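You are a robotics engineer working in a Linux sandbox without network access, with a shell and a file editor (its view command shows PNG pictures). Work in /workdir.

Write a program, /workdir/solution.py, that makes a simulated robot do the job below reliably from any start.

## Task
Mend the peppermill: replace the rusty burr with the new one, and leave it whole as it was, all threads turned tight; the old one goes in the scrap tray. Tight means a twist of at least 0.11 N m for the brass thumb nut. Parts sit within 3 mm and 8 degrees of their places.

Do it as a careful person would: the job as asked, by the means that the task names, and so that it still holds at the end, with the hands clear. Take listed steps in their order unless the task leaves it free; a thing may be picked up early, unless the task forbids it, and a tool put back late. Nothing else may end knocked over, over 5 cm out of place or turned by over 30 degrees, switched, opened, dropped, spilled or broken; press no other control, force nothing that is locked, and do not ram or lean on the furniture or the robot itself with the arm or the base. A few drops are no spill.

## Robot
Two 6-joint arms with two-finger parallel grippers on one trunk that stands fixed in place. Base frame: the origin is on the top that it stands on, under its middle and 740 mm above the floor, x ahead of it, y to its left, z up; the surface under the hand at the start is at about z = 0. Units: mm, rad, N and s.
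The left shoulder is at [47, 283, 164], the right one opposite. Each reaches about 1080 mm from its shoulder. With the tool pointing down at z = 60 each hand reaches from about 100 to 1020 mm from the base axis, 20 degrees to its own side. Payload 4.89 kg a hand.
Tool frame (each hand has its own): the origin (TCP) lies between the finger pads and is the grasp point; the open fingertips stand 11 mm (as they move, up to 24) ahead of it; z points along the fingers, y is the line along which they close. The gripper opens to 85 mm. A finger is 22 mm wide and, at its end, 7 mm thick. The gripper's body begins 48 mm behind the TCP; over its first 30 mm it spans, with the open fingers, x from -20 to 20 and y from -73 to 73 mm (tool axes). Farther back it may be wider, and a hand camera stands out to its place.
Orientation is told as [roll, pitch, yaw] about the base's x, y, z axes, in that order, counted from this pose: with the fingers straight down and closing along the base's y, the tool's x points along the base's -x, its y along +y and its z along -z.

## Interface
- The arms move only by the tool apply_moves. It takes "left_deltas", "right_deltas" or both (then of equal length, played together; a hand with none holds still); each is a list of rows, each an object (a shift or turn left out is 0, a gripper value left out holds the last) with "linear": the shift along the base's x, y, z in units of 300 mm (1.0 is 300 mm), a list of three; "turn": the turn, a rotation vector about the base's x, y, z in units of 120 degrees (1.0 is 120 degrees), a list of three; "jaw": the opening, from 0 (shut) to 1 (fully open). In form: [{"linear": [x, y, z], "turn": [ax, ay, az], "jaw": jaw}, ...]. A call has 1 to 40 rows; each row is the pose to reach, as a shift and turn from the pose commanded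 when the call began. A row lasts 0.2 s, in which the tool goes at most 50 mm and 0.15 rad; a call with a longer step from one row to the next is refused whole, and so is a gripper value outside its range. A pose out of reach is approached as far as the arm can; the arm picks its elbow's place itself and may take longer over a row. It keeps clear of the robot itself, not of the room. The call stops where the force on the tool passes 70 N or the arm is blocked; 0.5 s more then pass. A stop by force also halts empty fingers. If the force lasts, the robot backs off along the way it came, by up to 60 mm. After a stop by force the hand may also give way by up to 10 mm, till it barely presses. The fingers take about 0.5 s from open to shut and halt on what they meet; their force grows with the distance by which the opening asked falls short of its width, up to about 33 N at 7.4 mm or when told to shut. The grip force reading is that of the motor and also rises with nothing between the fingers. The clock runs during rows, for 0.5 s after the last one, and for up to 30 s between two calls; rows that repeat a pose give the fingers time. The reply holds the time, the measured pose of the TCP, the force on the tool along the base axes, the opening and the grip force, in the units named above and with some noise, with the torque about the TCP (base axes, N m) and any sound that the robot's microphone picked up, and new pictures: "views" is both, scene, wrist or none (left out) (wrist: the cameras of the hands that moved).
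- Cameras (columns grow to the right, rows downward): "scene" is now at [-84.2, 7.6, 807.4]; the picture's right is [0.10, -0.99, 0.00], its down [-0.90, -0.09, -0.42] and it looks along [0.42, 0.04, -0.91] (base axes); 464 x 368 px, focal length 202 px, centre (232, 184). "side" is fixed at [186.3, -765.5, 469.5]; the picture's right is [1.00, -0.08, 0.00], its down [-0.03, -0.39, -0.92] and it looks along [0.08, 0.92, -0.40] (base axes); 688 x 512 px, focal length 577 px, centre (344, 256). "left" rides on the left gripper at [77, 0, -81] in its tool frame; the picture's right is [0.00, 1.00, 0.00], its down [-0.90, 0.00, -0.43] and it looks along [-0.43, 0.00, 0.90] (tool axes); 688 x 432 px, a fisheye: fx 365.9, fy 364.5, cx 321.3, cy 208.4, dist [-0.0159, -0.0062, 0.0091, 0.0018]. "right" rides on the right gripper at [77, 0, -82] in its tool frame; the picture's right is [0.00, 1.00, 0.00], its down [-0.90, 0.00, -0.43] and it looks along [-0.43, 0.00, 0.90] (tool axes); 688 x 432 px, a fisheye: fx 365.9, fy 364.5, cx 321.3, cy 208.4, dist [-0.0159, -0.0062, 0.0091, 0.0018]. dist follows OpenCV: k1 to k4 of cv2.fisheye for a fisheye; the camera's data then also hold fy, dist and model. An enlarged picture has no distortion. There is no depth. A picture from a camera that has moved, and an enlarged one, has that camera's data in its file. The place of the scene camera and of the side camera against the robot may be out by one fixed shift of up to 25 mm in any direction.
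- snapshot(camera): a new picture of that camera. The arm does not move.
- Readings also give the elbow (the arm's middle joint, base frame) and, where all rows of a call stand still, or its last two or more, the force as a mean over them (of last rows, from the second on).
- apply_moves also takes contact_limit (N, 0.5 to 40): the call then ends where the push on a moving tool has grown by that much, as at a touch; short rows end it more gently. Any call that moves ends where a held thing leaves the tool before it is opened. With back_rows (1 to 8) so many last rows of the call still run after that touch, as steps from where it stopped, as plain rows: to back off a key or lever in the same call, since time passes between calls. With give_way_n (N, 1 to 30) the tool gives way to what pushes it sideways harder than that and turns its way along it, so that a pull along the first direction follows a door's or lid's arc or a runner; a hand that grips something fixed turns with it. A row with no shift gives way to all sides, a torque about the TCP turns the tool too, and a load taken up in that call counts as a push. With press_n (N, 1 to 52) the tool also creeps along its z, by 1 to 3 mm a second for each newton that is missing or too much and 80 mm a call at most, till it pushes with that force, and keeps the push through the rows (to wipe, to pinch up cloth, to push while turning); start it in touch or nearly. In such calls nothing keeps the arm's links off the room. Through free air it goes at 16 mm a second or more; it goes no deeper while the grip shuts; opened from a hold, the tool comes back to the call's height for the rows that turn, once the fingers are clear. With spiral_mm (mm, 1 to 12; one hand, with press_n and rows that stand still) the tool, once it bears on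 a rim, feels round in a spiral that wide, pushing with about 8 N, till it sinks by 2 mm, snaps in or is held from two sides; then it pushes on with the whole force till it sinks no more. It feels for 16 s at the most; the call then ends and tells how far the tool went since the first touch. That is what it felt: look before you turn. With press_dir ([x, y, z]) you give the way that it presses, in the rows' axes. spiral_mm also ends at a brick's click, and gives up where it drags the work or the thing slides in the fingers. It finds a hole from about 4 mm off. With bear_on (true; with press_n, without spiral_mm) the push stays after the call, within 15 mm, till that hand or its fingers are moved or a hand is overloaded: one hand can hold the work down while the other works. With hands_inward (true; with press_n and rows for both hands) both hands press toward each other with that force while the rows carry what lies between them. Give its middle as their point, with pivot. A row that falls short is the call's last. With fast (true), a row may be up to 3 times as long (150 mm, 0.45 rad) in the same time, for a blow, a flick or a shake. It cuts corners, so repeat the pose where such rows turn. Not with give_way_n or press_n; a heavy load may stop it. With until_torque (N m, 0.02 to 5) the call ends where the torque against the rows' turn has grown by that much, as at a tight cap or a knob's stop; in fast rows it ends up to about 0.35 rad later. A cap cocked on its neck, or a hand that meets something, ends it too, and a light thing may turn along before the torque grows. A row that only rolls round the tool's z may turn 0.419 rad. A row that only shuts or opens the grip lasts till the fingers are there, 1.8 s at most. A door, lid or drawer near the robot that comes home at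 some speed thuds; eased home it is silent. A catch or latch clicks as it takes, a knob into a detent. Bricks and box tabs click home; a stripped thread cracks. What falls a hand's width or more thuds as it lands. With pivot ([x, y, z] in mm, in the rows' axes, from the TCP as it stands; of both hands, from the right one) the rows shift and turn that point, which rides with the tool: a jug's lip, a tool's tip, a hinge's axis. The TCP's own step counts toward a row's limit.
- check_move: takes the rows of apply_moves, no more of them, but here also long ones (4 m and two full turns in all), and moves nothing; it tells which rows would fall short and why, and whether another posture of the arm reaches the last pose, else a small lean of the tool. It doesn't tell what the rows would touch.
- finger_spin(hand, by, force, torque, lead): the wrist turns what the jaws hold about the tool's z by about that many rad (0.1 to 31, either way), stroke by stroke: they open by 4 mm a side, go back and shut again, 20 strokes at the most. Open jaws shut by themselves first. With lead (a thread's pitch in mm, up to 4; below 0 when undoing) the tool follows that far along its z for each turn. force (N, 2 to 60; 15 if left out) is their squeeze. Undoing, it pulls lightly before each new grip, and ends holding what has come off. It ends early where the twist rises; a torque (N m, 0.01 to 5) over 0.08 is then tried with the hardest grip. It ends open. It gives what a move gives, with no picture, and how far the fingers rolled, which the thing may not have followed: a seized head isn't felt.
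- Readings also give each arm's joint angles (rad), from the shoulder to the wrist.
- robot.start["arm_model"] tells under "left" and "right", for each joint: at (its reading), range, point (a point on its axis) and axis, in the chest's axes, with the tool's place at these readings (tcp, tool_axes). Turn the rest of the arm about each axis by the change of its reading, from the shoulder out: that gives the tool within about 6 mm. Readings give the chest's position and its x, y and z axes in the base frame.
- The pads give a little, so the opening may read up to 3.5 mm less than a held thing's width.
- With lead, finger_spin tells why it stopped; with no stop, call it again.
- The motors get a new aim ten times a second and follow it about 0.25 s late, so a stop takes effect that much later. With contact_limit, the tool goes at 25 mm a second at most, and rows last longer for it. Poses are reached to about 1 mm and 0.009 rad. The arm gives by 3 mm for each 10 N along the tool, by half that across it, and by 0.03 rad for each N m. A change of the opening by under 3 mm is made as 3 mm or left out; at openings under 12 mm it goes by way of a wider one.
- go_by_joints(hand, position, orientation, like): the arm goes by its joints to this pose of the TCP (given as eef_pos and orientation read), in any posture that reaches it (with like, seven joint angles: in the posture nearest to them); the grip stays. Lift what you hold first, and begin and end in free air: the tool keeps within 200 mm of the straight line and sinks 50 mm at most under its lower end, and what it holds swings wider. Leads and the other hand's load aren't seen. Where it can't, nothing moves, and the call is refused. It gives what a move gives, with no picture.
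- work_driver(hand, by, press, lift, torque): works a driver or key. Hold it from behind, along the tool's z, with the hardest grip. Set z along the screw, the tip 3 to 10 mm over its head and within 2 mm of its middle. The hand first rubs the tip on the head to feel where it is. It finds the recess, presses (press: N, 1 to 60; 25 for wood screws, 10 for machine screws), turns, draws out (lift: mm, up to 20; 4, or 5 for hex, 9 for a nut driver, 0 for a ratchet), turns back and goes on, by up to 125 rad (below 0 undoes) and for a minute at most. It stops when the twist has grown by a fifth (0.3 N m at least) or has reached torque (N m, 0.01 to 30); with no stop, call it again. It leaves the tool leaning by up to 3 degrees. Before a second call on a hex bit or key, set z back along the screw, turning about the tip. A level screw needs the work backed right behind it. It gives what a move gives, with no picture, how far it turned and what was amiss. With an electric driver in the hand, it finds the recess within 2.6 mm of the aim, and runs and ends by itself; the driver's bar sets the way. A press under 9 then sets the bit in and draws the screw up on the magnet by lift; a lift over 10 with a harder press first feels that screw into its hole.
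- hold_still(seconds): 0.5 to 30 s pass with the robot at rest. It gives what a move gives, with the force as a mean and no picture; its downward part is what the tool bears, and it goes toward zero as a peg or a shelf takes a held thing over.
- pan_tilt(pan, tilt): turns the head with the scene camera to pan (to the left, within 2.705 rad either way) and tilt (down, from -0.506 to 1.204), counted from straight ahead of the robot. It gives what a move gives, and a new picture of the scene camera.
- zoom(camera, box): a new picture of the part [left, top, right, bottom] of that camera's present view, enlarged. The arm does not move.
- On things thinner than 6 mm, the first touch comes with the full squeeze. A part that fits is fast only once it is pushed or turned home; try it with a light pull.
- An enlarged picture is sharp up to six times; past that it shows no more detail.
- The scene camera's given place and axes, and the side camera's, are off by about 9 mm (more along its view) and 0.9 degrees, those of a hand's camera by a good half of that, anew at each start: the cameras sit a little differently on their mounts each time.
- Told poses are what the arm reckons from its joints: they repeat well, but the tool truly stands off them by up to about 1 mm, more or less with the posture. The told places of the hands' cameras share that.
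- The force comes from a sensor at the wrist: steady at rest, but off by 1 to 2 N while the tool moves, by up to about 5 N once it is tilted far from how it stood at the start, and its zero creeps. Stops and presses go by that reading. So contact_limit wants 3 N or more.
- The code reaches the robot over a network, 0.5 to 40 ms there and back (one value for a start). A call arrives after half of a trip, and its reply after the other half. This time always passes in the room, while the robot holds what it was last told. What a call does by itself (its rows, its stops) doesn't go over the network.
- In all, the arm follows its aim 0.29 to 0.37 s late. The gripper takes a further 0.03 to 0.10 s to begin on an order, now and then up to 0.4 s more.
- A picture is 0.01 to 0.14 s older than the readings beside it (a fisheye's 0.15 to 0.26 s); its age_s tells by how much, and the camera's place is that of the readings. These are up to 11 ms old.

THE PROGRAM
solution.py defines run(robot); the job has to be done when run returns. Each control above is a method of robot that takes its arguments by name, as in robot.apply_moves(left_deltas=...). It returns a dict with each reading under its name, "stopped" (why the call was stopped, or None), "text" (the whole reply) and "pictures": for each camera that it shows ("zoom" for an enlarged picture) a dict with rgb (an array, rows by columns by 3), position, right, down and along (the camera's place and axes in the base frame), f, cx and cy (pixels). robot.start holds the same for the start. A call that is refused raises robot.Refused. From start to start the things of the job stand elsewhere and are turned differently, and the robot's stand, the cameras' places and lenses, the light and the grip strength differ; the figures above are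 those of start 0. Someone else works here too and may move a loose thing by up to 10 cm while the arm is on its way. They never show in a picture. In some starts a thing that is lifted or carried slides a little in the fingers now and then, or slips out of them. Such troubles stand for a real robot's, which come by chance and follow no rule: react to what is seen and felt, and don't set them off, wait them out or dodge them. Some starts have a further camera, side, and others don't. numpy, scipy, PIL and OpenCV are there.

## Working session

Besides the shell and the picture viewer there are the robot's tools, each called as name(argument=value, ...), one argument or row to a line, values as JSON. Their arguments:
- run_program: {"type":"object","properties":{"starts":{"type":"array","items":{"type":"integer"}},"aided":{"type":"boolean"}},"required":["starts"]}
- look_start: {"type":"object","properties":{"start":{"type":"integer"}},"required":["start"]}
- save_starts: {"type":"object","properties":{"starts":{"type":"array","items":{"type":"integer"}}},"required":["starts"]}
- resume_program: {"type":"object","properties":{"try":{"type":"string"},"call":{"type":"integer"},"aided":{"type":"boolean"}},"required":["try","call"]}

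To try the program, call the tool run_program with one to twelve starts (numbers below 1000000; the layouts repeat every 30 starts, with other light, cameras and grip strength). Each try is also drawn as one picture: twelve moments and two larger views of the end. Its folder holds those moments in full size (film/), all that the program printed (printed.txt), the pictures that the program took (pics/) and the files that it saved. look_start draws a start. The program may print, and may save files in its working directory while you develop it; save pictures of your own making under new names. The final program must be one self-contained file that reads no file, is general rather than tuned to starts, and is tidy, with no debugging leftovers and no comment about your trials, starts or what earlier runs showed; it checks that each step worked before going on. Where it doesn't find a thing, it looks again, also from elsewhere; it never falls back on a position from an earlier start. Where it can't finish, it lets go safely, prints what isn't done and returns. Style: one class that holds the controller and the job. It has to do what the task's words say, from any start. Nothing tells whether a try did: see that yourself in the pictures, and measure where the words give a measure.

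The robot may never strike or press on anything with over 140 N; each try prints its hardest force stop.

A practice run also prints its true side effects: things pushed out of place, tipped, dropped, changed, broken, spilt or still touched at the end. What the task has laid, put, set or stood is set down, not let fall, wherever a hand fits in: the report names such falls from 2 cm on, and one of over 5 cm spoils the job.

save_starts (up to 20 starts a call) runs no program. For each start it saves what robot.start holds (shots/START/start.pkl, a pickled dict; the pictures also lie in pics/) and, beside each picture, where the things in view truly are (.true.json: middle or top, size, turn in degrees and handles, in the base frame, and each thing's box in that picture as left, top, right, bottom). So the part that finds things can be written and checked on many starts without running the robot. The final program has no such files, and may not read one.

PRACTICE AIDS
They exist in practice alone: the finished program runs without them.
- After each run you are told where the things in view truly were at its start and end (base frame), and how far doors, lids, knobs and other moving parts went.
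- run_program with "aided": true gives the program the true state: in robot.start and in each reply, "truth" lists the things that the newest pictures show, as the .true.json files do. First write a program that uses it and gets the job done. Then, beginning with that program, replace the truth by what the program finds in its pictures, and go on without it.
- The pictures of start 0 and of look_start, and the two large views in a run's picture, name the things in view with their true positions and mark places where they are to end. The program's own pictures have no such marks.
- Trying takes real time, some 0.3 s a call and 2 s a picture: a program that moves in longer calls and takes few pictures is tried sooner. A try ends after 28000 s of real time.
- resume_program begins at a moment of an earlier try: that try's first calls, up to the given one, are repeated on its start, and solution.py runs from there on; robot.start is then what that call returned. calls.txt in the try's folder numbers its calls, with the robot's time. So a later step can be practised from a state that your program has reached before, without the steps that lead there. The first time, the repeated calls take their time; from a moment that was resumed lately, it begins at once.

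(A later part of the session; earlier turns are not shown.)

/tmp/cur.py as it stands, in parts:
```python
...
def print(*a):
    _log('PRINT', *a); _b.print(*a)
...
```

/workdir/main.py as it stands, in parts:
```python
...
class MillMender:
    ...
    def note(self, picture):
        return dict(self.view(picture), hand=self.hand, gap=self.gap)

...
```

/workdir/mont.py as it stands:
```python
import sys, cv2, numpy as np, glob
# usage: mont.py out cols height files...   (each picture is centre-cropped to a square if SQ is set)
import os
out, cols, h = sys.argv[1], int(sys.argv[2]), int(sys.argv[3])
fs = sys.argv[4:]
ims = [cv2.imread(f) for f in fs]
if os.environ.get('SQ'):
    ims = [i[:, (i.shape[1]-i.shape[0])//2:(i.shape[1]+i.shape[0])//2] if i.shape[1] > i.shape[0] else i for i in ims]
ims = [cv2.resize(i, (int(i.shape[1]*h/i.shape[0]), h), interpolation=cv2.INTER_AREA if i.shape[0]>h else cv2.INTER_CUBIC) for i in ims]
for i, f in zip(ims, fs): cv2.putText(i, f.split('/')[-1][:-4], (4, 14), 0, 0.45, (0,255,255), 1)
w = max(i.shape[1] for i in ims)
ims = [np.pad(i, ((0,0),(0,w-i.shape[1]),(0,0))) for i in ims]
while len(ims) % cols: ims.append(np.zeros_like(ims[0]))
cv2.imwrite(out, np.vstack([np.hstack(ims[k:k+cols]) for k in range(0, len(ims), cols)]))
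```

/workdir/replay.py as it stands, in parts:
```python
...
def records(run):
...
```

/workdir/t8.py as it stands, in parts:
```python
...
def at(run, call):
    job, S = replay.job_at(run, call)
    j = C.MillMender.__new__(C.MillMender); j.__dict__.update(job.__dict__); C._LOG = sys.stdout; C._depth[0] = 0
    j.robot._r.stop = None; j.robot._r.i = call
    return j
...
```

```bash
cd /workdir && cat debug.py mk.sh mkres.py dsl.py mkds.py t8.py pic.py; ls runs | tail -20; ls runs/047_start106 runs/047_start106/pics; cat runs/047_start106/printed.txt | head -40; tail -40 solution.py
```

```text
# ---- development harness (not part of the final program) ----
import pickle as _pickle, time as _time, traceback as _tb, builtins as _b
_LOG = None
_NAMES = {MILL: 'peppermill body', NUT: 'brass thumb nut', CRANK: 'mill crank', HOPPER: 'brass hopper', OLD_BURR: 'rusty burr',
          NEW_BURR: 'new burr', SCRAP: 'scrap tray', SPARES: 'blue spares tray', LEAFLET: 'peppermill leaflet'}
_depth = [0]
def _log(*a):
    _LOG.write('  ' * _depth[0] + ' '.join(str(x) for x in a) + '\n'); _LOG.flush()
def print(*a):
    _log('PRINT', *a); _b.print(*a)
def _p(T):
    e = np.degrees(Rotation.from_matrix(T[:3, :3]).as_euler('ZYX'))
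    return '(%.1f %.1f %.1f | %.1f %.1f %.1f)' % (*T[:3, 3], *e)
def _f(x):
    if isinstance(x, np.ndarray) and x.shape == (4, 4): return _p(x)
    if isinstance(x, np.ndarray): return str(np.round(x, 2).tolist()) if x.size < 16 else 'arr%s' % (x.shape,)
    if isinstance(x, dict): return 'pic#%s' % x.get('call') if 'image' in x else '{%d}' % len(x)
    if isinstance(x, (list, tuple)): return '[' + ', '.join(_f(y) for y in x[:4]) + (', ..' if len(x) > 4 else '') + ']'
    if isinstance(x, (float, np.floating)): return '%.3f' % x
    if callable(x): return x.__name__
    return str(x)
class _Rec:
    def __init__(self, robot):
        self._r = robot; self.start = robot.start; self.Refused = robot.Refused; self.n = 0; self.truth = {}
        self._out = [] if type(robot).__name__ != 'Replay' else None
        self._keep('start', {}, robot.start)
    def _keep(self, name, kw, r):
        for t in r.get('truth') or []: self.truth[t['name']] = dict(t, call=self.n)
        if self._out is not None:
            r2 = {k: v for k, v in r.items() if not k.startswith(('chest', 'head')) and (name == 'start' or not k.startswith('left'))}
            r2['pictures'] = {k: {a: b for a, b in p.items() if a != 'rgb'} for k, p in (r.get('pictures') or {}).items() if k in ('right', 'zoom')}
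            if name != 'check_move': r2['text'] = 'head pan' + r['text'].split('head pan')[-1][:400]
            self._out.append((name, {k: v for k, v in kw.items() if 'deltas' not in k}, r2))
    def __getattr__(self, name):
        def call(**kw):
            r = getattr(self._r, name)(**kw); self.n += 1; self._keep(name, kw, r)
            if name in ('apply_moves', 'hold_still'):
                extra = [e for e in r['text'].split('head pan')[-1].split('\n')[1:] if 'changed by as much' not in e and 'stops so far' not in e and e.strip()]
                opts = {k: v for k, v in kw.items() if 'deltas' not in k}
                if extra or (opts and name != 'hold_still') or any('jaw' in row for row in kw.get('right_deltas', [])):
                    _log('.%d t%.0f' % (self.n, r['clock']), opts or '', r['right_eef_pos'], r['right_orientation'], 'F', r['right_wrist_force'], 'Mz', r['right_moment'][2], 'gap', r['right_finger_gap'], '!!' if extra else '', ' '.join(extra)[:230])
            if name == 'check_move' and 'every row' not in r['text']: _log('.%d check' % self.n, len(kw['right_deltas']), r['text'][:260].replace('\n', ' '))
            return r
        return call
def _truth(self, name):
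    t = self.robot.truth.get(_NAMES.get(name))
    if not t or name not in self.things: return ''
    c = np.array(t.get('centre', t.get('top')), float)
    pose = self.hand @ self.grip if self.held == name else self.things[name]
    mine = place(pose, np.array([[-30. if name == CRANK else 0, 0, 0]]))[0]
    return 'TRUTH#%d %s %s yaw %s tilt %s z %s | est %s err %s' % (t['call'], name, c[:2].tolist(), t.get('yaw'), t.get('tilt'), t.get('foot_top_z'), _p(pose), np.round(mine[:2] - c[:2], 1).tolist())
def _wrapm(m):
    f = getattr(MillMender, m)
    quiet = m in ('match', 'is_part', 'choose', 'adjust', 'sweep')
    def g(self, *a, **k):
        if not quiet:
            _log('>%s #%d' % (m, self.robot.n), *[_f(x) for x in a], *['%s=%s' % (x, _f(y)) for x, y in k.items()]); _depth[0] += 1
        t0 = _time.process_time()
        try:
            r = f(self, *a, **k)
        except Exception as e:
            if not quiet: _depth[0] -= 1
            _log('<%s RAISED %r' % (m, e)); raise
        if not quiet: _depth[0] -= 1
        name = a[0] if a and isinstance(a[0], str) else MILL if m in ('see_mill', 'calibrate', 'find_mill') else self.held if m == 'measure_grip' else NUT if m == 'measure_nut' else LEAFLET if m == 'find_leaflet' else None
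        if m == 'match': _log('match', _f(a[0]), a[1], _f(r))
        elif m == 'adjust':
            if len(a[0]) > 1: _log('adjust', np.round(r[0], 3).tolist(), _f(r[1]))
        elif m == 'is_part':
            face = place(a[2], (FACE if is_upright(a[2]) else CORE)[a[0]][:, :3]); c = np.median(sample(a[1]['image'], self.project(a[1], face)) - self.table_colour, axis=0)
            _log('is_part', a[0], r, 'q %.2f' % a[3], 'col %.2f' % self.colour_matches(a[0], a[1], face).mean(), 'rg %.2f bg %.2f g %.2f' % (c[0] - c[1], c[2] - c[1], c[1]))
        elif m == 'sweep':
            if len(a[1]) > 1: _log('sweep', np.round(r[0][0], 2).tolist(), '%.2f' % r[1])
        elif m == 'choose': _log('choose', _f(r))
        else:
            extra = _truth(self, name) if m in ('see_mill', 'calibrate', 'find_mill', 'measure_grip', 'locate', 'measure_nut', 'find_tray', 'find_leaflet', 'search') else ''
            if m == 'measure_grip': extra = 'grip ' + _p(self.grip) + ' ' + extra
            if m == 'calibrate': extra = 'mount ' + _p(self.mount) + ' ' + extra
            if r is not None or extra: _log('<%s' % m, _f(r), 'cpu %.1f' % (_time.process_time() - t0), extra)
        return r
    g.__name__ = m
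    setattr(MillMender, m, g)
for _m in ('get_ready survey find_tray find_leaflet find_mill calibrate see_mill see_on_shaft see_resting measure_grip scan search plan_grasp locate pick '
           'close_on let_go set_down park scrap fit bring grip_nut measure_nut nut_comes_off unscrew torque_up run_down tighten withdraw match is_part choose adjust sweep '
           'find_fallen stand_up check_end crank_is_straight straighten_crank').split():
    if hasattr(MillMender, _m): _wrapm(_m)
_note = MillMender.note
MillMender.note = lambda self, picture: dict(_note(self, picture), call=self.robot.n)


def run(robot, log='log.txt', hook=None):
    global _LOG
    _LOG = open(log, 'w'); _depth[0] = 0
    rec = _Rec(robot)
    job = MillMender(rec)
    if hook: hook(job)
    try:
        job.run()
    except Exception:
        _log(_tb.format_exc()); _b.print(_tb.format_exc()[-600:])
    _log('END calls', rec.n, 'clock', job.state['clock'], 'cpu', _time.process_time())
    if rec._out is not None:
        import lzma
        open('rec.pkl', 'wb').write(lzma.compress(_pickle.dumps(rec._out)))
    return job
#!/bin/sh
cd /workdir && cat main.py debug.py > solution.py && python3 -c "import solution" && echo ok
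"""mkres.py run call 'code': solution.py that resumes with the job's state at that call."""
import sys, pickle, base64, lzma
from replay import job_at
run, call, code = sys.argv[1], int(sys.argv[2]), sys.argv[3]
import os
cache = '/tmp/state_%s_%d.pkl' % (run, call)
if not os.path.exists(cache):
    job, S = job_at(run, call)
    st = {k: getattr(job, k) for k in 'aim camera_on_hand mount table_colour things lost held grip held_width'.split()}
    st['lens'] = {k: v for k, v in job.lens.items() if k not in ('image',)}
    st['overview'] = []
    pickle.dump(st, open(cache, 'wb'))
blob = base64.b64encode(open(cache, 'rb').read()).decode()
open('solution.py', 'w').write(open('main.py').read() + open('debug.py').read() + '''

import base64 as _b64
class Resumed(MillMender):
    def __init__(self, robot):
        self.robot = robot; self.state = robot.hold_still(seconds=0.5)
        self.__dict__.update(_pickle.loads(_b64.b64decode(%r))); self.aim = self.hand
    def run(self):
        %s
MillMender = Resumed
''' % (blob, code))
import pickle, glob, cv2, numpy as np, importlib.util, copy, sys
def load(path='main.py'):
    spec = importlib.util.spec_from_file_location('m%d' % abs(hash(path)), path); M = importlib.util.module_from_spec(spec); spec.loader.exec_module(M); return M
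def items(pattern='*'):
    return [it for f in sorted(glob.glob('ds/%s.pkl' % pattern)) for it in pickle.load(open(f, 'rb'))]
class Stop(Exception): pass
def job(M, it):
    j = M.MillMender.__new__(M.MillMender); j.__dict__.update(copy.deepcopy(it['job'])); j.state = it['state']
    pic = j.note(dict(it['picture'], rgb=cv2.imread(it['picture']['file'])[:, :, ::-1].copy()))
    j.zoom = lambda *a: pic
    def stop(*a, **k): raise Stop()
    j.take_overview = stop; j.travel = stop
    j.fits = []
    match = j.match
    def m(*a, **k):
        r = match(*a, **k); j.fits.append(r); return r
    j.match = m
    adjust = j.adjust; j.adj = []
    def ad(*a, **k):
        r = adjust(*a, **k); j.adj.append(r); return r
    j.adjust = ad
    return j, pic
NAMES = {'mill body': 'peppermill body', 'thumb nut': 'brass thumb nut', 'crank': 'mill crank', 'hopper': 'brass hopper', 'rusty burr': 'rusty burr', 'new burr': 'new burr'}
def truth(it, name):
    t = it['truth'].get(NAMES[name])
    return t if t and t['call'] == it['call'] else None
"""Records the job's state at every zoom of a run."""
import sys, pickle, copy, importlib.util, replay, os, io, contextlib
for run in sys.argv[1:]:
    if os.path.exists('ds/%s.pkl' % run): continue
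    spec = importlib.util.spec_from_file_location('sol', 'runs/%s/solution.py' % run); S = importlib.util.module_from_spec(spec); spec.loader.exec_module(S)
    out = []; zoom = S.MillMender.zoom
    def z(self, name, pose, margin):
        pic = zoom(self, name, pose, margin)
        r = self.robot._r; f = sys._getframe(1); names = []
        while f: names.append(f.f_code.co_name); f = f.f_back
        names = [n for n in names if n not in ('g', '<lambda>', '<genexpr>', '<module>')]
        if names.count('scan') and sum('scan' in o['stack'] for o in out) > 12 and run in ('044_start84', '044_start100'): raise replay.Diverged()
        out.append(dict(run=run, call=r.i, stack=names, name=name, pose=pose, picture=dict(r.recs[r.i][2]['pictures']['zoom']), truth=copy.deepcopy(self.robot.truth),
                        job=copy.deepcopy({k: getattr(self, k) for k in 'things lost held grip held_width mount table_colour aim camera_on_hand'.split()}),
                        state={k: v for k, v in self.state.items() if k.startswith('right')}))
        return pic
    S.MillMender.zoom = z
    try:
        with contextlib.redirect_stdout(io.StringIO()): S.run(replay.Replay(run), log='/dev/null')
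    except replay.Diverged as e: print(run, 'diverged', e)
    pickle.dump(out, open('ds/%s.pkl' % run, 'wb')); print(run, len(out), flush=True)
import replay, numpy as np, importlib.util, subprocess, sys, time
subprocess.run('cat main.py debug.py > /tmp/cur.py', shell=True)
spec = importlib.util.spec_from_file_location('cur', '/tmp/cur.py'); C = importlib.util.module_from_spec(spec); spec.loader.exec_module(C)
def at(run, call):
    job, S = replay.job_at(run, call)
    j = C.MillMender.__new__(C.MillMender); j.__dict__.update(job.__dict__); C._LOG = sys.stdout; C._depth[0] = 0
    j.robot._r.stop = None; j.robot._r.i = call
    return j
if __name__ == '__main__':
    j = at('043_start84', 229)
    j.see_mill()
import sys, replay
recs=replay.records(sys.argv[1])
print(' '.join(list(recs[int(i)][2]['pictures'].values())[0]['file'] for i in sys.argv[2:]))
044_start94
044_start95
044_start96
044_start97
044_start98
044_start99
045_start100
045_start102
045_start103
045_start104
045_start105
045_start106
045_start107
045_start108
045_start109
045_start82
045_start84
045_start97
046_start107
047_start106
runs/047_start106:
calls.txt
film
film.png
log.txt
pics
printed.txt
rec.pkl
solution.py

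runs/047_start106/pics:
140_right.json
140_right.png
144_right.json
144_right.png
147_right.json
147_right.png
151_zoom.json
151_zoom.png
157_zoom.json
157_zoom.png
163_zoom.json
163_zoom.png
169_zoom.json
169_zoom.png
            extra = _truth(self, name) if m in ('see_mill', 'calibrate', 'find_mill', 'measure_grip', 'locate', 'measure_nut', 'find_tray', 'find_leaflet', 'search') else ''
            if m == 'measure_grip': extra = 'grip ' + _p(self.grip) + ' ' + extra
            if m == 'calibrate': extra = 'mount ' + _p(self.mount) + ' ' + extra
            if r is not None or extra: _log('<%s' % m, _f(r), 'cpu %.1f' % (_time.process_time() - t0), extra)
        return r
    g.__name__ = m
    setattr(MillMender, m, g)
for _m in ('get_ready survey find_tray find_leaflet find_mill calibrate see_mill see_on_shaft see_resting measure_grip scan search plan_grasp locate pick '
           'close_on let_go set_down park scrap fit bring grip_nut measure_nut nut_comes_off unscrew torque_up run_down tighten withdraw match is_part choose adjust sweep '
           'find_fallen stand_up check_end crank_is_straight straighten_crank').split():
    if hasattr(MillMender, _m): _wrapm(_m)
_note = MillMender.note
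MillMender.note = lambda self, picture: dict(_note(self, picture), call=self.robot.n)


def run(robot, log='log.txt', hook=None):
    global _LOG
    _LOG = open(log, 'w'); _depth[0] = 0
    rec = _Rec(robot)
    job = MillMender(rec)
    if hook: hook(job)
    try:
        job.run()
    except Exception:
        _log(_tb.format_exc()); _b.print(_tb.format_exc()[-600:])
    _log('END calls', rec.n, 'clock', job.state['clock'], 'cpu', _time.process_time())
    if rec._out is not None:
        import lzma
        open('rec.pkl', 'wb').write(lzma.compress(_pickle.dumps(rec._out)))
    return job


import base64 as _b64
class Resumed(MillMender):
    def __init__(self, robot):
        self.robot = robot; self.state = robot.hold_still(seconds=0.5)
        self.__dict__.update(_pickle.loads(_b64.b64decode('gASVSwwAAAAAAAB9lCiMA2FpbZSMFm51bXB5Ll9jb3JlLm11bHRpYXJyYXmUjAxfcmVjb25zdHJ1Y3SUk5SMBW51bXB5lIwHbmRhcnJheZSTlEsAhZRDAWKUh5RSlChLAUsESwSGlGgFjAVkdHlwZZSTlIwCZjiUiYiHlFKUKEsDjAE8lE5OTkr/////Sv////9LAHSUYolDgLZabFpi4OO/Kt62Bw8U6b+kJNdw4A1OPwAAAAAAaHFAWO13v/oT6T+IClYFXeDjv6i21SWt7XG/ZmZmZmZmIcBi1O/1SmJwP4hZrIREYmC/0DhOB+v/7z8AAAAAACBrQAAAAAAAAAAAAAAAAAAAAAAAAAAAAAAAAAAAAAAAAPA/lHSUYowOY2FtZXJhX29uX2hhbmSUaARoB0sAhZRoCYeUUpQoSwFLBEsEhpRoEYlDgEfJwQBOYkA/lBlgg6Pf7D9b69/nJpfbP6Q82v8AgFPA5pXgvf7/7z8W9jgpy2cPP48YT/3ChVe/AAAUkjLEwT9iMVpxmExVv3KleJEnl9s/vNUpA6Lf7L9kgLSvlxlUQAAAAAAAAAAAAAAAAAAAAAAAAAAAAAAAAAAAAAAAAPA/lHSUYowFbW91bnSUaARoB0sAhZRoCYeUUpQoSwFLBEsEhpRoEYlDgMHn1C7k/+8/QzZTQ+r9dD/0d5/Azc1AvyhPOIOhRPO/AajJ5MYBdb/Sh8AVqv/vP3piUWPgjH6/H0oGxqB0CcAc7JKP8hk/P7JpPNSHj34/jbEQZMX/7z8Dz1R3zF8JwAAAAAAAAAAAAAAAAAAAAAAAAAAAAAAAAAAAAAAAAPA/lHSUYowMdGFibGVfY29sb3VylGgEaAdLAIWUaAmHlFKUKEsBSwOFlGgOjAJmNJSJiIeUUpQoSwNoEk5OTkr/////Sv////9LAHSUYolDDFetmUAkD5NAsc+LQJR0lGKMBnRoaW5nc5R9lCiMB2xlYWZsZXSUaARoB0sAhZRoCYeUUpQoSwFLBEsEhpRoEYlDgJiNZZVc/u8/Z1ilzYd6lL8AAAAAAAAAAJz4MFVcHoBAaFilzYd6lD+YjWWVXP7vPwAAAAAAAAAAuzvVd4bzXsAAAAAAAAAAAAAAAAAAAAAAAQAAAAAA8D8AAAAAAAAAAAAAAAAAAAAAAAAAAAAAAAAAAAAAAAAAAAAAAAAAAPA/lHSUYowLc3BhcmVzIHRyYXmUaARoB0sAhZRoCYeUUpQoSwFLBEsEhpRoEYlDgDNs6aV2ON+/csOuSSfv678AAAAAAAAAAAAAAGAZl3dAcsOuSSfv6z8zbOmldjjfvwAAAAAAAAAAAAAAgMUcbcAAAAAAAAAAAAAAAAAAAAAAAAAAAAAA8D8AAAAAAAAAAAAAAAAAAAAAAAAAAAAAAAAAAAAAAAAAAAAAAAAAAPA/lHSUYowKc2NyYXAgdHJheZRoBGgHSwCFlGgJh5RSlChLAUsESwSGlGgRiUOA5G7dHSHA2L8rSbXRnYLtvwAAAAAAAAAAAAAAoPifdUArSbXRnYLtP+Ru3R0hwNi/AAAAAAAAAAAAAACAv5hrQAAAAAAAAAAA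AAAAAAAAAAAAAAAAAADwPwAAAAAAAAAAAAAAAAAAAAAAAAAAAAAAAAAAAAAAAAAAAAAAAAAA8D+UdJRijAltaWxsIGJvZHmUaARoB0sAhZRoCYeUUpQoSwFLBEsEhpRoEYlDgCSI7lC2FOS/77iFYD3q6L8FXoflEnRQPhMmPEezdHFA7LiFYD3q6D8oiO5QthTkv5nS7T+W7l2+k9VdQcnzIMDQu2RuntBgPr4UNyX84ze+/f//////7z+pGNOMxIK3vwAAAAAAAAAAAAAAAAAAAAAAAAAAAAAAAAAAAAAAAPA/lHSUYowKcnVzdHkgYnVycpRoBGgHSwCFlGgJh5RSlChLAUsESwSGlGgRiUOAJIjuULYU5L/vuIVgPerovwVeh+USdFA+RoRHSLN0cUDsuIVgPeroPyiI7lC2FOS/mdLtP5buXb7Fdip+yfMgwNC7ZG6e0GA+vhQ3JfzjN779///////vPzjL3E4fOlBAAAAAAAAAAAAAAAAAAAAAAAAAAAAAAAAAAAAAAAAA8D+UdJRijAZob3BwZXKUaARoB0sAhZRoCYeUUpQoSwFLBEsEhpRoEYlDgMgsmXg+FuS/THtLOwHp6L8FXoflEnRQPnPZVc1ic3FASXtLOwHp6D/MLJl4Phbkv5nS7T+W7l2+Xk7TxmcIIcBIDBxkb9BgPsft3ZlB7De+/f//////7z+p8NxOHzpQQAAAAAAAAAAAAAAAAAAAAAAAAAAAAAAAAAAAAAAAAPA/lHSUYowFY3JhbmuUaARoB0sAhZRoCYeUUpQoSwFLBEsEhpRoEYlDgPOwozu0+uO/3SdQriT36L/7MdZt1/SjPxYlUgBYc3FAnFhy7orp6D+XkiXSpQTkvxrimENEDqq/4VD7RW8MIcDUVljs7WewP/xeltZ4ale/bqZa7Sbv7z/Utos8eCtdQAAAAAAAAAAAAAAAAAAAAAAAAAAAAAAAAAAAAAAAAPA/lHSUYowJdGh1bWIgbnV0lGgEaAdLAIWUaAmHlFKUKEsBSwRLBIaUaBGJQ4DWj+CX/xnkvzj617z55ei/pLlxR9xODL/mrRdaMAV5QPI0pbz55eg/PvrrmP8Z5L+n/M1OH/QAP+HOn1Q4e1ZAgUY4Lzj5Dr8CsuKNecD2vrTO7/7//+8/gSI2+z5/pj8AAAAAAAAAAAAAAAAAAAAAAAAAAAAAAAAAAAAAAADwP5R0lGKMCG5ldyBidXJylGgEaAdLAIWUaAmHlFKUKEsBSwRLBIaUaBGJQ4AzbOmldjjfv3LDrkkn7+u/AAAAAAAAAAAAAABgGZd3QHLDrkkn7+s/M2zppXY4378AAAAAAAAAAAAAAIDFHG3AAAAAAAAAAAAAAAAAAAAAAAAAAAAAAPA/AAAAAAAAFEAAAAAAAAAAAAAAAAAAAAAAAAAAAAAAAAAAAAAAAADwP5R0lGJ1jARsb3N0lH2UaFtoBGgHSwCFlGgJh5RSlChLAUsESwSGlGgRiUOA87CjO7T647/eJ1CuJPfov/sx1m3X9KM/Kfr2BIdtcUCcWHLuiunoP5eSJdKlBOS/GuKYQ0QOqr+27zoXNiYiwNRWWOztZ7A//V6W1nhqV79uplrtJu/vP7tu6mNUv2dAAAAAAAAAAAAAAAAAAAAAAAAAAAAAAAAAAAAAAAAA8D+UdJRic4wEaGVsZJROjARncmlwlGgEaAdLAIWUaAmHlFKUKEsBSwRLBIaUaBGJQ4DvVJZaD/HvPymB+xhSMHe/yhiYxoPFrr8AFtH2Zbjjv5KON8UwAHc/E5zpBd7/7z+my3EJNY9OvwBArIREYpA/+T8GQxTGrj+CYuTD3XFDP4FD1hsw8e8/LLNr8MoEO8AAAAAAAAAAAAAAAAAAAAAAAAAAAAAAAAAAAAAAAADwP5R0lGKMCmhlbGRfd2lkdGiUR0A0AAAAAAAAjARsZW5zlH2UKIwGY2FtZXJhlGgEaAdLAIWUaAmHlFKUKEsBSwRLBIaUaBGJQ4D8qfHSTWJAvx3J5T+k3+w/845TdCSX2z+amZmZmSl9QAAAAAAAAPA/LUMc6+I2Gj8tQxzr4jZKP83MzMzMTHLAx7q4jQbwRj/zjlN0JJfbPx3J5T+k3+y/MzMzMzO7d0AAAAAAAAAAAAAAAAAAAAAAAAAAAAAAAAAAAAAAAADwP5R0lGKMBHNpemWUaARoB0sAhZRoCYeUUpQoSwFLAoWUaA6MAmk4lImIh5RSlChLA2gSTk5OSv////9K/////0sAdJRiiUMQsAIAAAAAAACwAQAAAAAAAJR0lGKMCmRpcmVjdGlvbnOUfZSMBWZvY2FslGgEaAdLAIWUaAmHlFKUKEsBSwKFlGgRiUMQZmZmZmbedkAAAAAAAMh2QJR0lGKMBmNlbnRyZZRo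BGgHSwCFlGgJh5RSlChLAUsChZRoEYlDEM3MzMzMFHRAzczMzMwMakCUdJRijAdmaXNoZXlllGgEaAdLAIWUaAmHlFKUKEsBSwSFlGgOjAJmOJSJiIeUUpQoSwNoEk5OTkr/////Sv////9LAHSUYolDILmNBvAWSJC/E2HD0ytleb/CFyZTBaOCP5LLf0i/fV0/lHSUYnWMCG92ZXJ2aWV3lF2UdS4='))); self.aim = self.hand
    def run(self):
        self.take_overview(230); [(self.look_from(369, -178, 290), self.travel(frame(369, -178, z, neutral_yaw(frame(369, -178)) + t)), self.zoom(HOPPER, frame(369, -178), 25)) for z, t in ((290, 0), (120, 0), (120, 1.5), (120, -1.5))]
MillMender = Resumed
```

```bash
cd /workdir && python3 mont.py v/a.png 4 400 runs/047_start106/pics/151_zoom.png runs/047_start106/pics/157_zoom.png runs/047_start106/pics/163_zoom.png runs/047_start106/pics/169_zoom.png && python3 mont.py v/b.png 3 330 $(python3 pic.py 045_start106 5 8 11) runs/047_start106/pics/140_right.png runs/047_start106/pics/144_right.png runs/047_start106/pics/147_right.png
```

```text
(no output)
```

View /workdir/v/a.png

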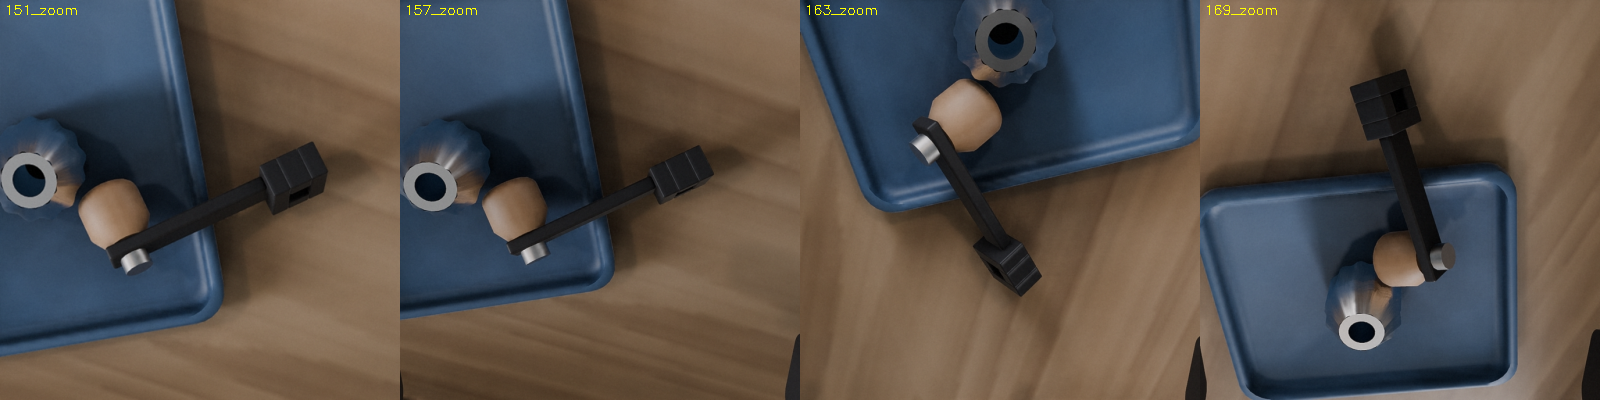

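View /workdir/v/b.png

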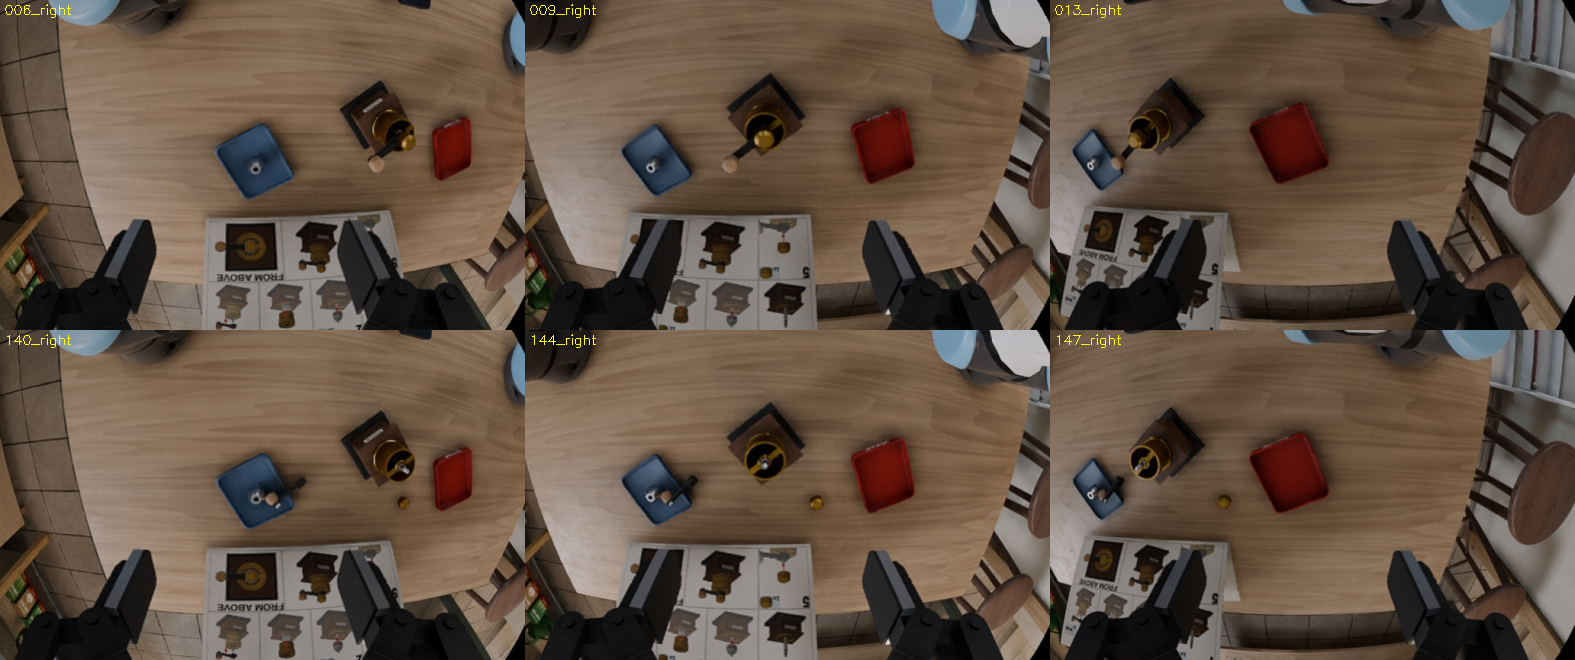

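```bash
cd /workdir && cat replay.py && cat > t19.py <<'E'
import replay, cv2, numpy as np, pickle
from t8 import at, C
from numpy.linalg import norm
j = at('045_start106', 108)
recs = replay.records('047_start106')
pics=[]
for i,(n,k,r) in enumerate(recs):
    if n in('snapshot','zoom'):
        p = list(r['pictures'].values())[0]; print(i,n,p['file'])
        j.state = recs[i-1][2]
        pics.append(j.note(dict(p, rgb=cv2.imread(p['file'])[:,:,::-1].copy())))
out=[]
for a,b in zip(j.overview,pics):
    print(np.round((a['camera']-b['camera'])[:3],4).tolist())
    d=b['image']-a['image']; d-=np.median(d,axis=(0,1))
    out.append(np.clip(norm(d,axis=2)*400,0,255))
cv2.imwrite('v/a.png',np.hstack(out).astype(np.uint8))
pickle.dump((j.overview,pics),open('/tmp/p106.pkl','wb'))
E
python3 t19.py | tail -12
```

```text
import pickle, glob, cv2, numpy as np, sys
class Diverged(BaseException): pass
class Refused(Exception): pass
def records(run):
    d = run if run.startswith('runs') else 'runs/' + run
    import lzma
    out = pickle.loads(lzma.decompress(open(d + '/rec.pkl', 'rb').read()))
    fs = sorted([f for f in glob.glob(d + '/pics/*.png') if ('_right' in f or '_zoom' in f) and '/000_' not in f], key=lambda f: int(f.split('/')[-1].split('_')[0]))
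    for name, kw, r in out:
        for k, p in r['pictures'].items():
            if name == 'start': p['rgb'] = cv2.imread(d + '/pics/000_right.png')[:, :, ::-1].copy()
            elif fs: p['file'] = fs.pop(0)
    return out
def loaded(p):
    return dict(p, rgb=cv2.imread(p['file'])[:, :, ::-1].copy()) if 'file' in p else p
class Replay:
    replay = True; Refused = Refused
    def __init__(self, run, stop=None):
        self.recs = records(run); self.start = self.recs[0][2]; self.i = 0; self.stop = stop
    def __getattr__(self, name):
        def call(**kw):
            self.i += 1
            if self.i >= len(self.recs) or self.recs[self.i][0] != name or (self.stop and self.i > self.stop): raise Diverged(self.i, name)
            r = dict(self.recs[self.i][2]); r['pictures'] = {k: loaded(p) for k, p in r['pictures'].items()}
            return r
        return call
def job_at(run, stop, S=None):
    """Replays a run with its own solution.py up to a call; returns the job and the module."""
    import importlib.util
    if S is None:
        spec = importlib.util.spec_from_file_location('sol', 'runs/%s/solution.py' % run); S = importlib.util.module_from_spec(spec); spec.loader.exec_module(S)
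    box = []
    try: S.run(Replay(run, stop), log='/tmp/replay.txt', hook=box.append)
    except Diverged as e: print('replay ended', e)
    return box[0], S
if __name__ == '__main__':
    recs = records(sys.argv[1])
    for i in map(int, sys.argv[2:]):
        n, kw, r = recs[i]
        print(i, n, {k: (len(v) if isinstance(v, list) else v) for k, v in kw.items()}, [p.get('file') for p in r['pictures'].values()], r['text'][:900] if n == 'check_move' else '')
the crank slipped out of the fingers; trying again
replay ended (109, 'apply_moves')
4 snapshot runs/047_start106/pics/140_right.png
7 snapshot runs/047_start106/pics/144_right.png
10 snapshot runs/047_start106/pics/147_right.png
14 zoom runs/047_start106/pics/151_zoom.png
19 zoom runs/047_start106/pics/157_zoom.png
24 zoom runs/047_start106/pics/163_zoom.png
29 zoom runs/047_start106/pics/169_zoom.png
[[0.0003, 0.0003, -0.0007, 0.2], [0.0, -0.0026, 0.0048, -0.9], [0.0055, -0.0007, -0.0003, -0.6]]
[[0.0, 0.0009, -0.002, -0.4], [0.0, -0.0001, 0.0004, -0.3], [0.0003, -0.002, -0.0009, -0.7]]
[[-0.0001, 0.0006, -0.0013, -0.1], [0.0, -0.0002, 0.0005, 0.1], [0.0005, -0.0013, -0.0006, -0.3]]
```

View /workdir/v/a.png

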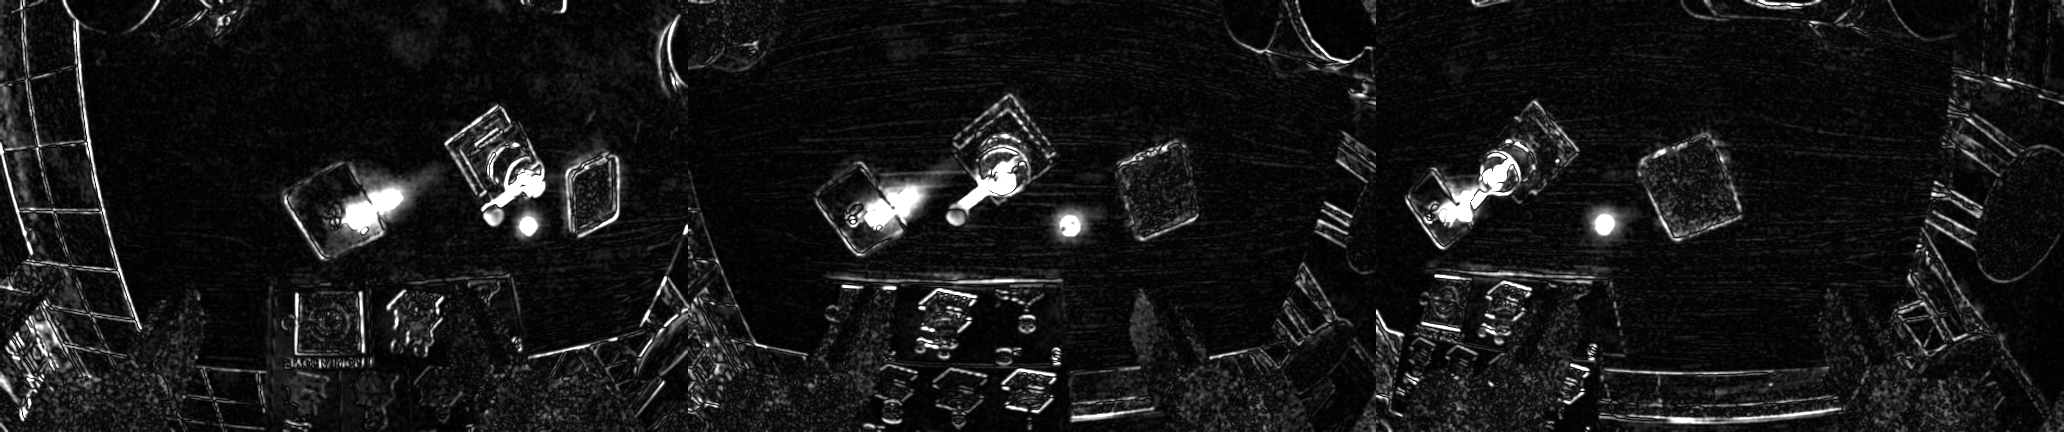

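```bash
cd /workdir && grep -n ">scan" runs/045_start106/log.txt | head -20; grep -l ">scan" runs/*/log.txt | wc -l; for f in $(grep -l ">scan" runs/03[5-9]*/log.txt runs/04*/log.txt); do echo $f $(grep -c ">scan" $f) $(grep -c ">search" $f); done
```

```text
177:    >scan #118 crank [278.85, -9.07] 0.550
292:    >scan #135 crank [190, -110] 0.550
382:    >scan #146 crank [190, 110] 0.550
472:    >scan #157 crank [390, -110] 0.550
612:    >scan #180 crank [390, 110] 0.550
702:    >scan #191 crank [190, -330] 0.550
792:    >scan #202 crank [390, -330] 0.550
982:    >scan #237 crank [190, 330] 0.550
1072:    >scan #248 crank [390, 330] 0.550
1162:    >scan #259 crank [278.85, -9.07] 0
1278:    >scan #276 crank [190, -110] 0
1368:    >scan #287 crank [190, 110] 0
1458:    >scan #298 crank [390, -110] 0
1600:    >scan #321 crank [390, 110] 0
1690:    >scan #332 crank [190, -330] 0
1780:    >scan #343 crank [390, -330] 0
1922:    >scan #366 crank [190, 330] 0
2012:    >scan #377 crank [390, 330] 0
65
runs/035_start61/log.txt 9 9
runs/035_start63/log.txt 3 3
runs/035_start66/log.txt 12 12
runs/035_start70/log.txt 15 15
runs/035_start74/log.txt 3 3
runs/035_start79/log.txt 5 5
runs/036_start70/log.txt 15 15
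runs/037_start70/log.txt 4 4
runs/038_start70/log.txt 16 16
runs/039_start70/log.txt 8 8
runs/040_start70/log.txt 1 1
runs/041_start70/log.txt 3 3
runs/042_start66/log.txt 4 4
runs/043_start80/log.txt 1 1
runs/043_start85/log.txt 21 3
runs/043_start92/log.txt 2 2
runs/044_start100/log.txt 18 1
runs/044_start82/log.txt 1 1
runs/044_start84/log.txt 10 1
runs/044_start93/log.txt 1 1
runs/044_start95/log.txt 1 1
runs/045_start102/log.txt 2 2
runs/045_start106/log.txt 18 1
runs/045_start107/log.txt 18 1
runs/045_start84/log.txt 2 4
```

```bash
cd /workdir && cat x_drop.py summ.py summd.py slips.py ed.py lg.sh draw.py
```

```text
class Dropper(MillMender):
    rng = None; drops = 0; just = None
    def travel(self, goal):
        if self.held:
            if self.rng is None: self.rng = np.random.default_rng(int(abs(self.things[MILL][0, 3]) * 1000) + SEED)
            r = self.rng
            if self.drops < MAXDROPS and is_upright(self.grip) and self.just != self.held and r.random() < (PDROP if self.held in (CRANK, HOPPER) else PDROP / 3):
                self.drops += 1; self.just = self.held
                up, over, _ = self.route(goal)
                poses = np.concatenate([path(self.aim, up), path(up, over)])
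                k = int(r.integers(max(len(poses) - len(path(up, over)) - 1, 0), len(poses)))
                tilt = r.random() < PTILT
                if tilt:
                    k = len(poses) - 1 if self.on_shaft_before() else max(len(poses) - len(path(up, over)) - 1, 0)
                    self.follow(poses[:k + 1])
                    lean = self.aim @ frame(pitch=r.uniform(0.8, 1.25))
                    lean = at_height(lean, r.uniform(100, 150))
                    if self.is_clear(path(self.aim, lean), 85, 15) and self.can_reach(lean): self.move(lean)
                    self.state = self.robot.apply_moves(right_deltas=[{'jaw': 1}])
                else:
                    if k > 6: self.follow(poses[:k - 5]); poses = poses[k - 5:]; k = 5
                    poses = poses[:k + 3]
                    rows = self.rows(poses)
                    for w in rows[k:]: w['jaw'] = 1
                    self.state = self.robot.apply_moves(right_deltas=rows); self.aim = self.hand
                _log('DROP', self.held, 'tilt' if tilt else 'plain', _p(self.hand))
                self.check_grip(True)
            self.just = None if self.just != self.held else self.just
        super().travel(goal)
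    def on_shaft_before(self):
        return norm((self.aim - self.things[MILL])[:2, 3]) < 30
MillMender = Dropper
SEED, MAXDROPS, PDROP, PTILT = 3, 2, 0.6, 0.7
import sys, re, glob, collections, numpy as np
q = collections.defaultdict(list)
for d in sorted(glob.glob('runs/%s_*' % sys.argv[1]), key=lambda d: int(d.split('start')[1])):
    L = [l.strip() for l in open(d + '/log.txt')]
    ev = []; n = 0; ctx = ''
    for i, l in enumerate(L):
        m = re.match(r'(?:\.|>\w+ #)(\d+)', l)
        if m: n = int(m.group(1))
        if l.startswith('PRINT') and 'mended' not in l: ev.append('#%d %s' % (n, l[6:].replace('; trying again', '')[:70]))
        if l.startswith('>straighten') or l.startswith('>stand_up'): ev.append('#%d %s' % (n, l[:22]))
        if 'Traceback' in l: ev.append('TRACEBACK')
        if re.match(r'>(see_mill|see_on_shaft|see_resting|measure_grip)', l): ctx = l.split()[0][1:]
        m = re.match(r'match pic#(\d+) ([a-z ]+) \[.*, ([\d.]+)\]', l)
        if m: q[ctx, m.group(2)].append((float(m.group(3)), d.split('start')[1] + '#' + m.group(1)))
    sp = sum('spiral_mm' in l for l in L); tq = [l.split()[1] for l in L if l.startswith('<torque_up')]
    cal = [l.split()[-1] for l in L if l.startswith('adjust')][-1:]
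    print(d.split('start')[1], 'ok' if any('mended' in l for l in L) else 'FAIL', L[-1].split(' cpu')[0][4:], 'cal', cal, 'spirals', sp, 'torque', tq, ev)
if len(sys.argv) > 2:
    for k in sorted(q):
        v = sorted(q[k]); print(k, len(v), 'med %.2f' % v[len(v) // 2][0], v[:4])
import sys, re, glob
for d in sorted(glob.glob('runs/%s_*' % sys.argv[1]), key=lambda d: int(d.split('start')[1])):
    L = [l.strip() for l in open(d + '/log.txt')]; n = 0
    print('==', d, 'ok' if any('mended' in l for l in L) else 'FAIL', L[-1].split(' cpu')[0][4:])
    for l in L:
        m = re.match(r'(?:\.|>\w+ #)(\d+)', l)
        if m: n = int(m.group(1))
        if l.startswith('DROP'): print('  #%d' % n, re.sub(r' \|.*', ')', l))
        elif l.startswith('<search'): print('     #%d found' % n, re.sub(r'.*TRUTH#(\d+) [a-z ]*', r'T#\1', re.sub(r' z \[.*\] \|', '', re.sub(r' err.*', '', l))).replace('.0', ''))
        elif l.startswith('PRINT') and 'mended' not in l and 'slipped' not in l: print('     #%d' % n, l[6:].replace('; trying again', '')[:90])
        elif 'Traceback' in l or re.match(r'\w*Error', l): print('     ', l[:150])
        elif '!!' in l and re.search('blocked|hardest|stopped in row.*force', l) and 'stopped' in l: print('     #%d' % n, l.split('!!')[1][:150])
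import lzma,pickle,glob,re,sys
import numpy as np
N={'thumb nut':'brass thumb nut','crank':'mill crank','hopper':'brass hopper','rusty burr':'rusty burr','new burr':'new burr'}
for d in sorted(sum([glob.glob('runs/%s_*'%p) for p in sys.argv[1:]],[])):
    try: out=pickle.loads(lzma.decompress(open(d+'/rec.pkl','rb').read()))
    except Exception as e: continue
    n=0
    for l in open(d+'/log.txt'):
        l=l.strip(); m = re.match(r'(?:\.|>\w+ #)(\d+)', l)
        if m: n=int(m.group(1))
        m=re.match(r'PRINT the (.*) slipped',l)
        if m:
            name=N[m.group(1)]
            def tr(i,nm): 
                return next((x for x in out[i][2].get('truth') or [] if x['name']==nm),None)
            before=next((tr(i,name) for i in range(n-1,0,-1) if tr(i,name)),None)
            after=[tr(i,name) for i in range(n+1,min(n+8,len(out))) if tr(i,name)]
            mill=next((tr(i,'peppermill body') for i in range(n,0,-1) if tr(i,'peppermill body')),None)
            f=lambda t:t and '%s tilt %s'%([int(v) for v in t['centre']],t.get('tilt'))
            print(d[5:],n,m.group(1),'hand',np.round(out[n][2].get('right_eef_pos',0)).astype(int).tolist(),'mill',mill and [int(v) for v in mill['centre'][:2]],'|',f(before),'->',f(after[-1] if after else None))
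class Ed:
    def __init__(self, f='main.py'): self.f = f; self.s = open(f).read()
    def __call__(self, a, b, n=1):
        assert self.s.count(a) == n, (self.s.count(a), a)
        self.s = self.s.replace(a, b)
    def between(self, a, b, new):
        assert self.s.count(a) == 1, (self.s.count(a), a)
        i = self.s.index(a); j = self.s.index(b, i + 1)
        self.s = self.s[:i] + new + self.s[j:]
    def save(self): open(self.f, 'w').write(self.s)
#!/bin/sh
# lg.sh run first_call last_call [width]: condensed log
python3 - "$@" <<'PY'
import sys, re
run, a, b = sys.argv[1], int(sys.argv[2]), int(sys.argv[3]); w = int(sys.argv[4]) if len(sys.argv) > 4 else 190
n = 0; last = ''
for l in open('/workdir/runs/%s/log.txt' % run):
    l = l.strip()
    m = re.match(r'(?:\.|>\w+ #)(\d+)', l)
    if m: n = int(m.group(1))
    if not a <= n <= b: continue
    if re.match(r'>(see_on|see_mill|see_rest|close_on|let_go|plan_gr|locate|measure_grip|park|nut_comes)|<see_on_shaft True|<see_resting \(|<grip_nut \[|choose|<see_mill pic|sweep', l): continue
    if ' check ' in l:
        if ' check ' in last: continue
    last = l
    l = re.sub(r'cpu [0-9.]+ ', '', l); l = re.sub(r'TRUTH#\d+ [a-z ]*', 'T', l); l = l.replace("{'contact_limit': ", '{c').replace(', ', ' ').replace('-0.0 ', '0 ').replace('0.0 ', '0 ') if False else re.sub(r'TRUTH#\d+ [a-z ]*', 'T', l).replace("{'contact_limit': ", '{c').replace(', ', ' ')
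    l = re.sub(r'(?<![\d.])-?0\.0(?!\d)', '0', l); l = re.sub(r'(\d)\.0(?!\d)', r'\1', l)
    if l.startswith('<locate ('): l = '<locate ' + l.split(') ', 1)[1]
    print(l[:w])
PY
import sys, cv2, numpy as np, replay
def overlay(job, S, pic, rgb, poses=None, scale=1):
    im = np.ascontiguousarray(rgb[:, :, ::-1]); im = cv2.resize(im, None, fx=scale, fy=scale, interpolation=cv2.INTER_CUBIC)
    if poses is None:
        poses = {n: p for n, p in job.resting().items() if n in S.OUTLINE}
        if job.held: poses[job.held] = pic['hand'] @ job.grip
    for n, p in poses.items():
        for u, v in job.project(pic, S.place(p, job.visible(pic, n, poses)[:, :3])):
            cv2.circle(im, (int((u + .5) * scale * 16 - 8), int((v + .5) * scale * 16 - 8)), 20, (0, 255, 0), -1, cv2.LINE_AA, 4)
    return im
if __name__ == '__main__':
    run = sys.argv[1]; ims = []
    for c in map(int, sys.argv[2:]):
        job, S = replay.job_at(run, c)
        p = replay.loaded(list(job.robot._r.recs[c][2]['pictures'].values())[0]); pic = job.note(p)
        print(c, p['file'], p['rgb'].shape, p.get('age_s'))
        im = overlay(job, S, pic, p['rgb']); ims.append(cv2.resize(im, (int(im.shape[1] * 600 / im.shape[0]), 600)))
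    cv2.imwrite('v/a.png', np.hstack(ims))
```

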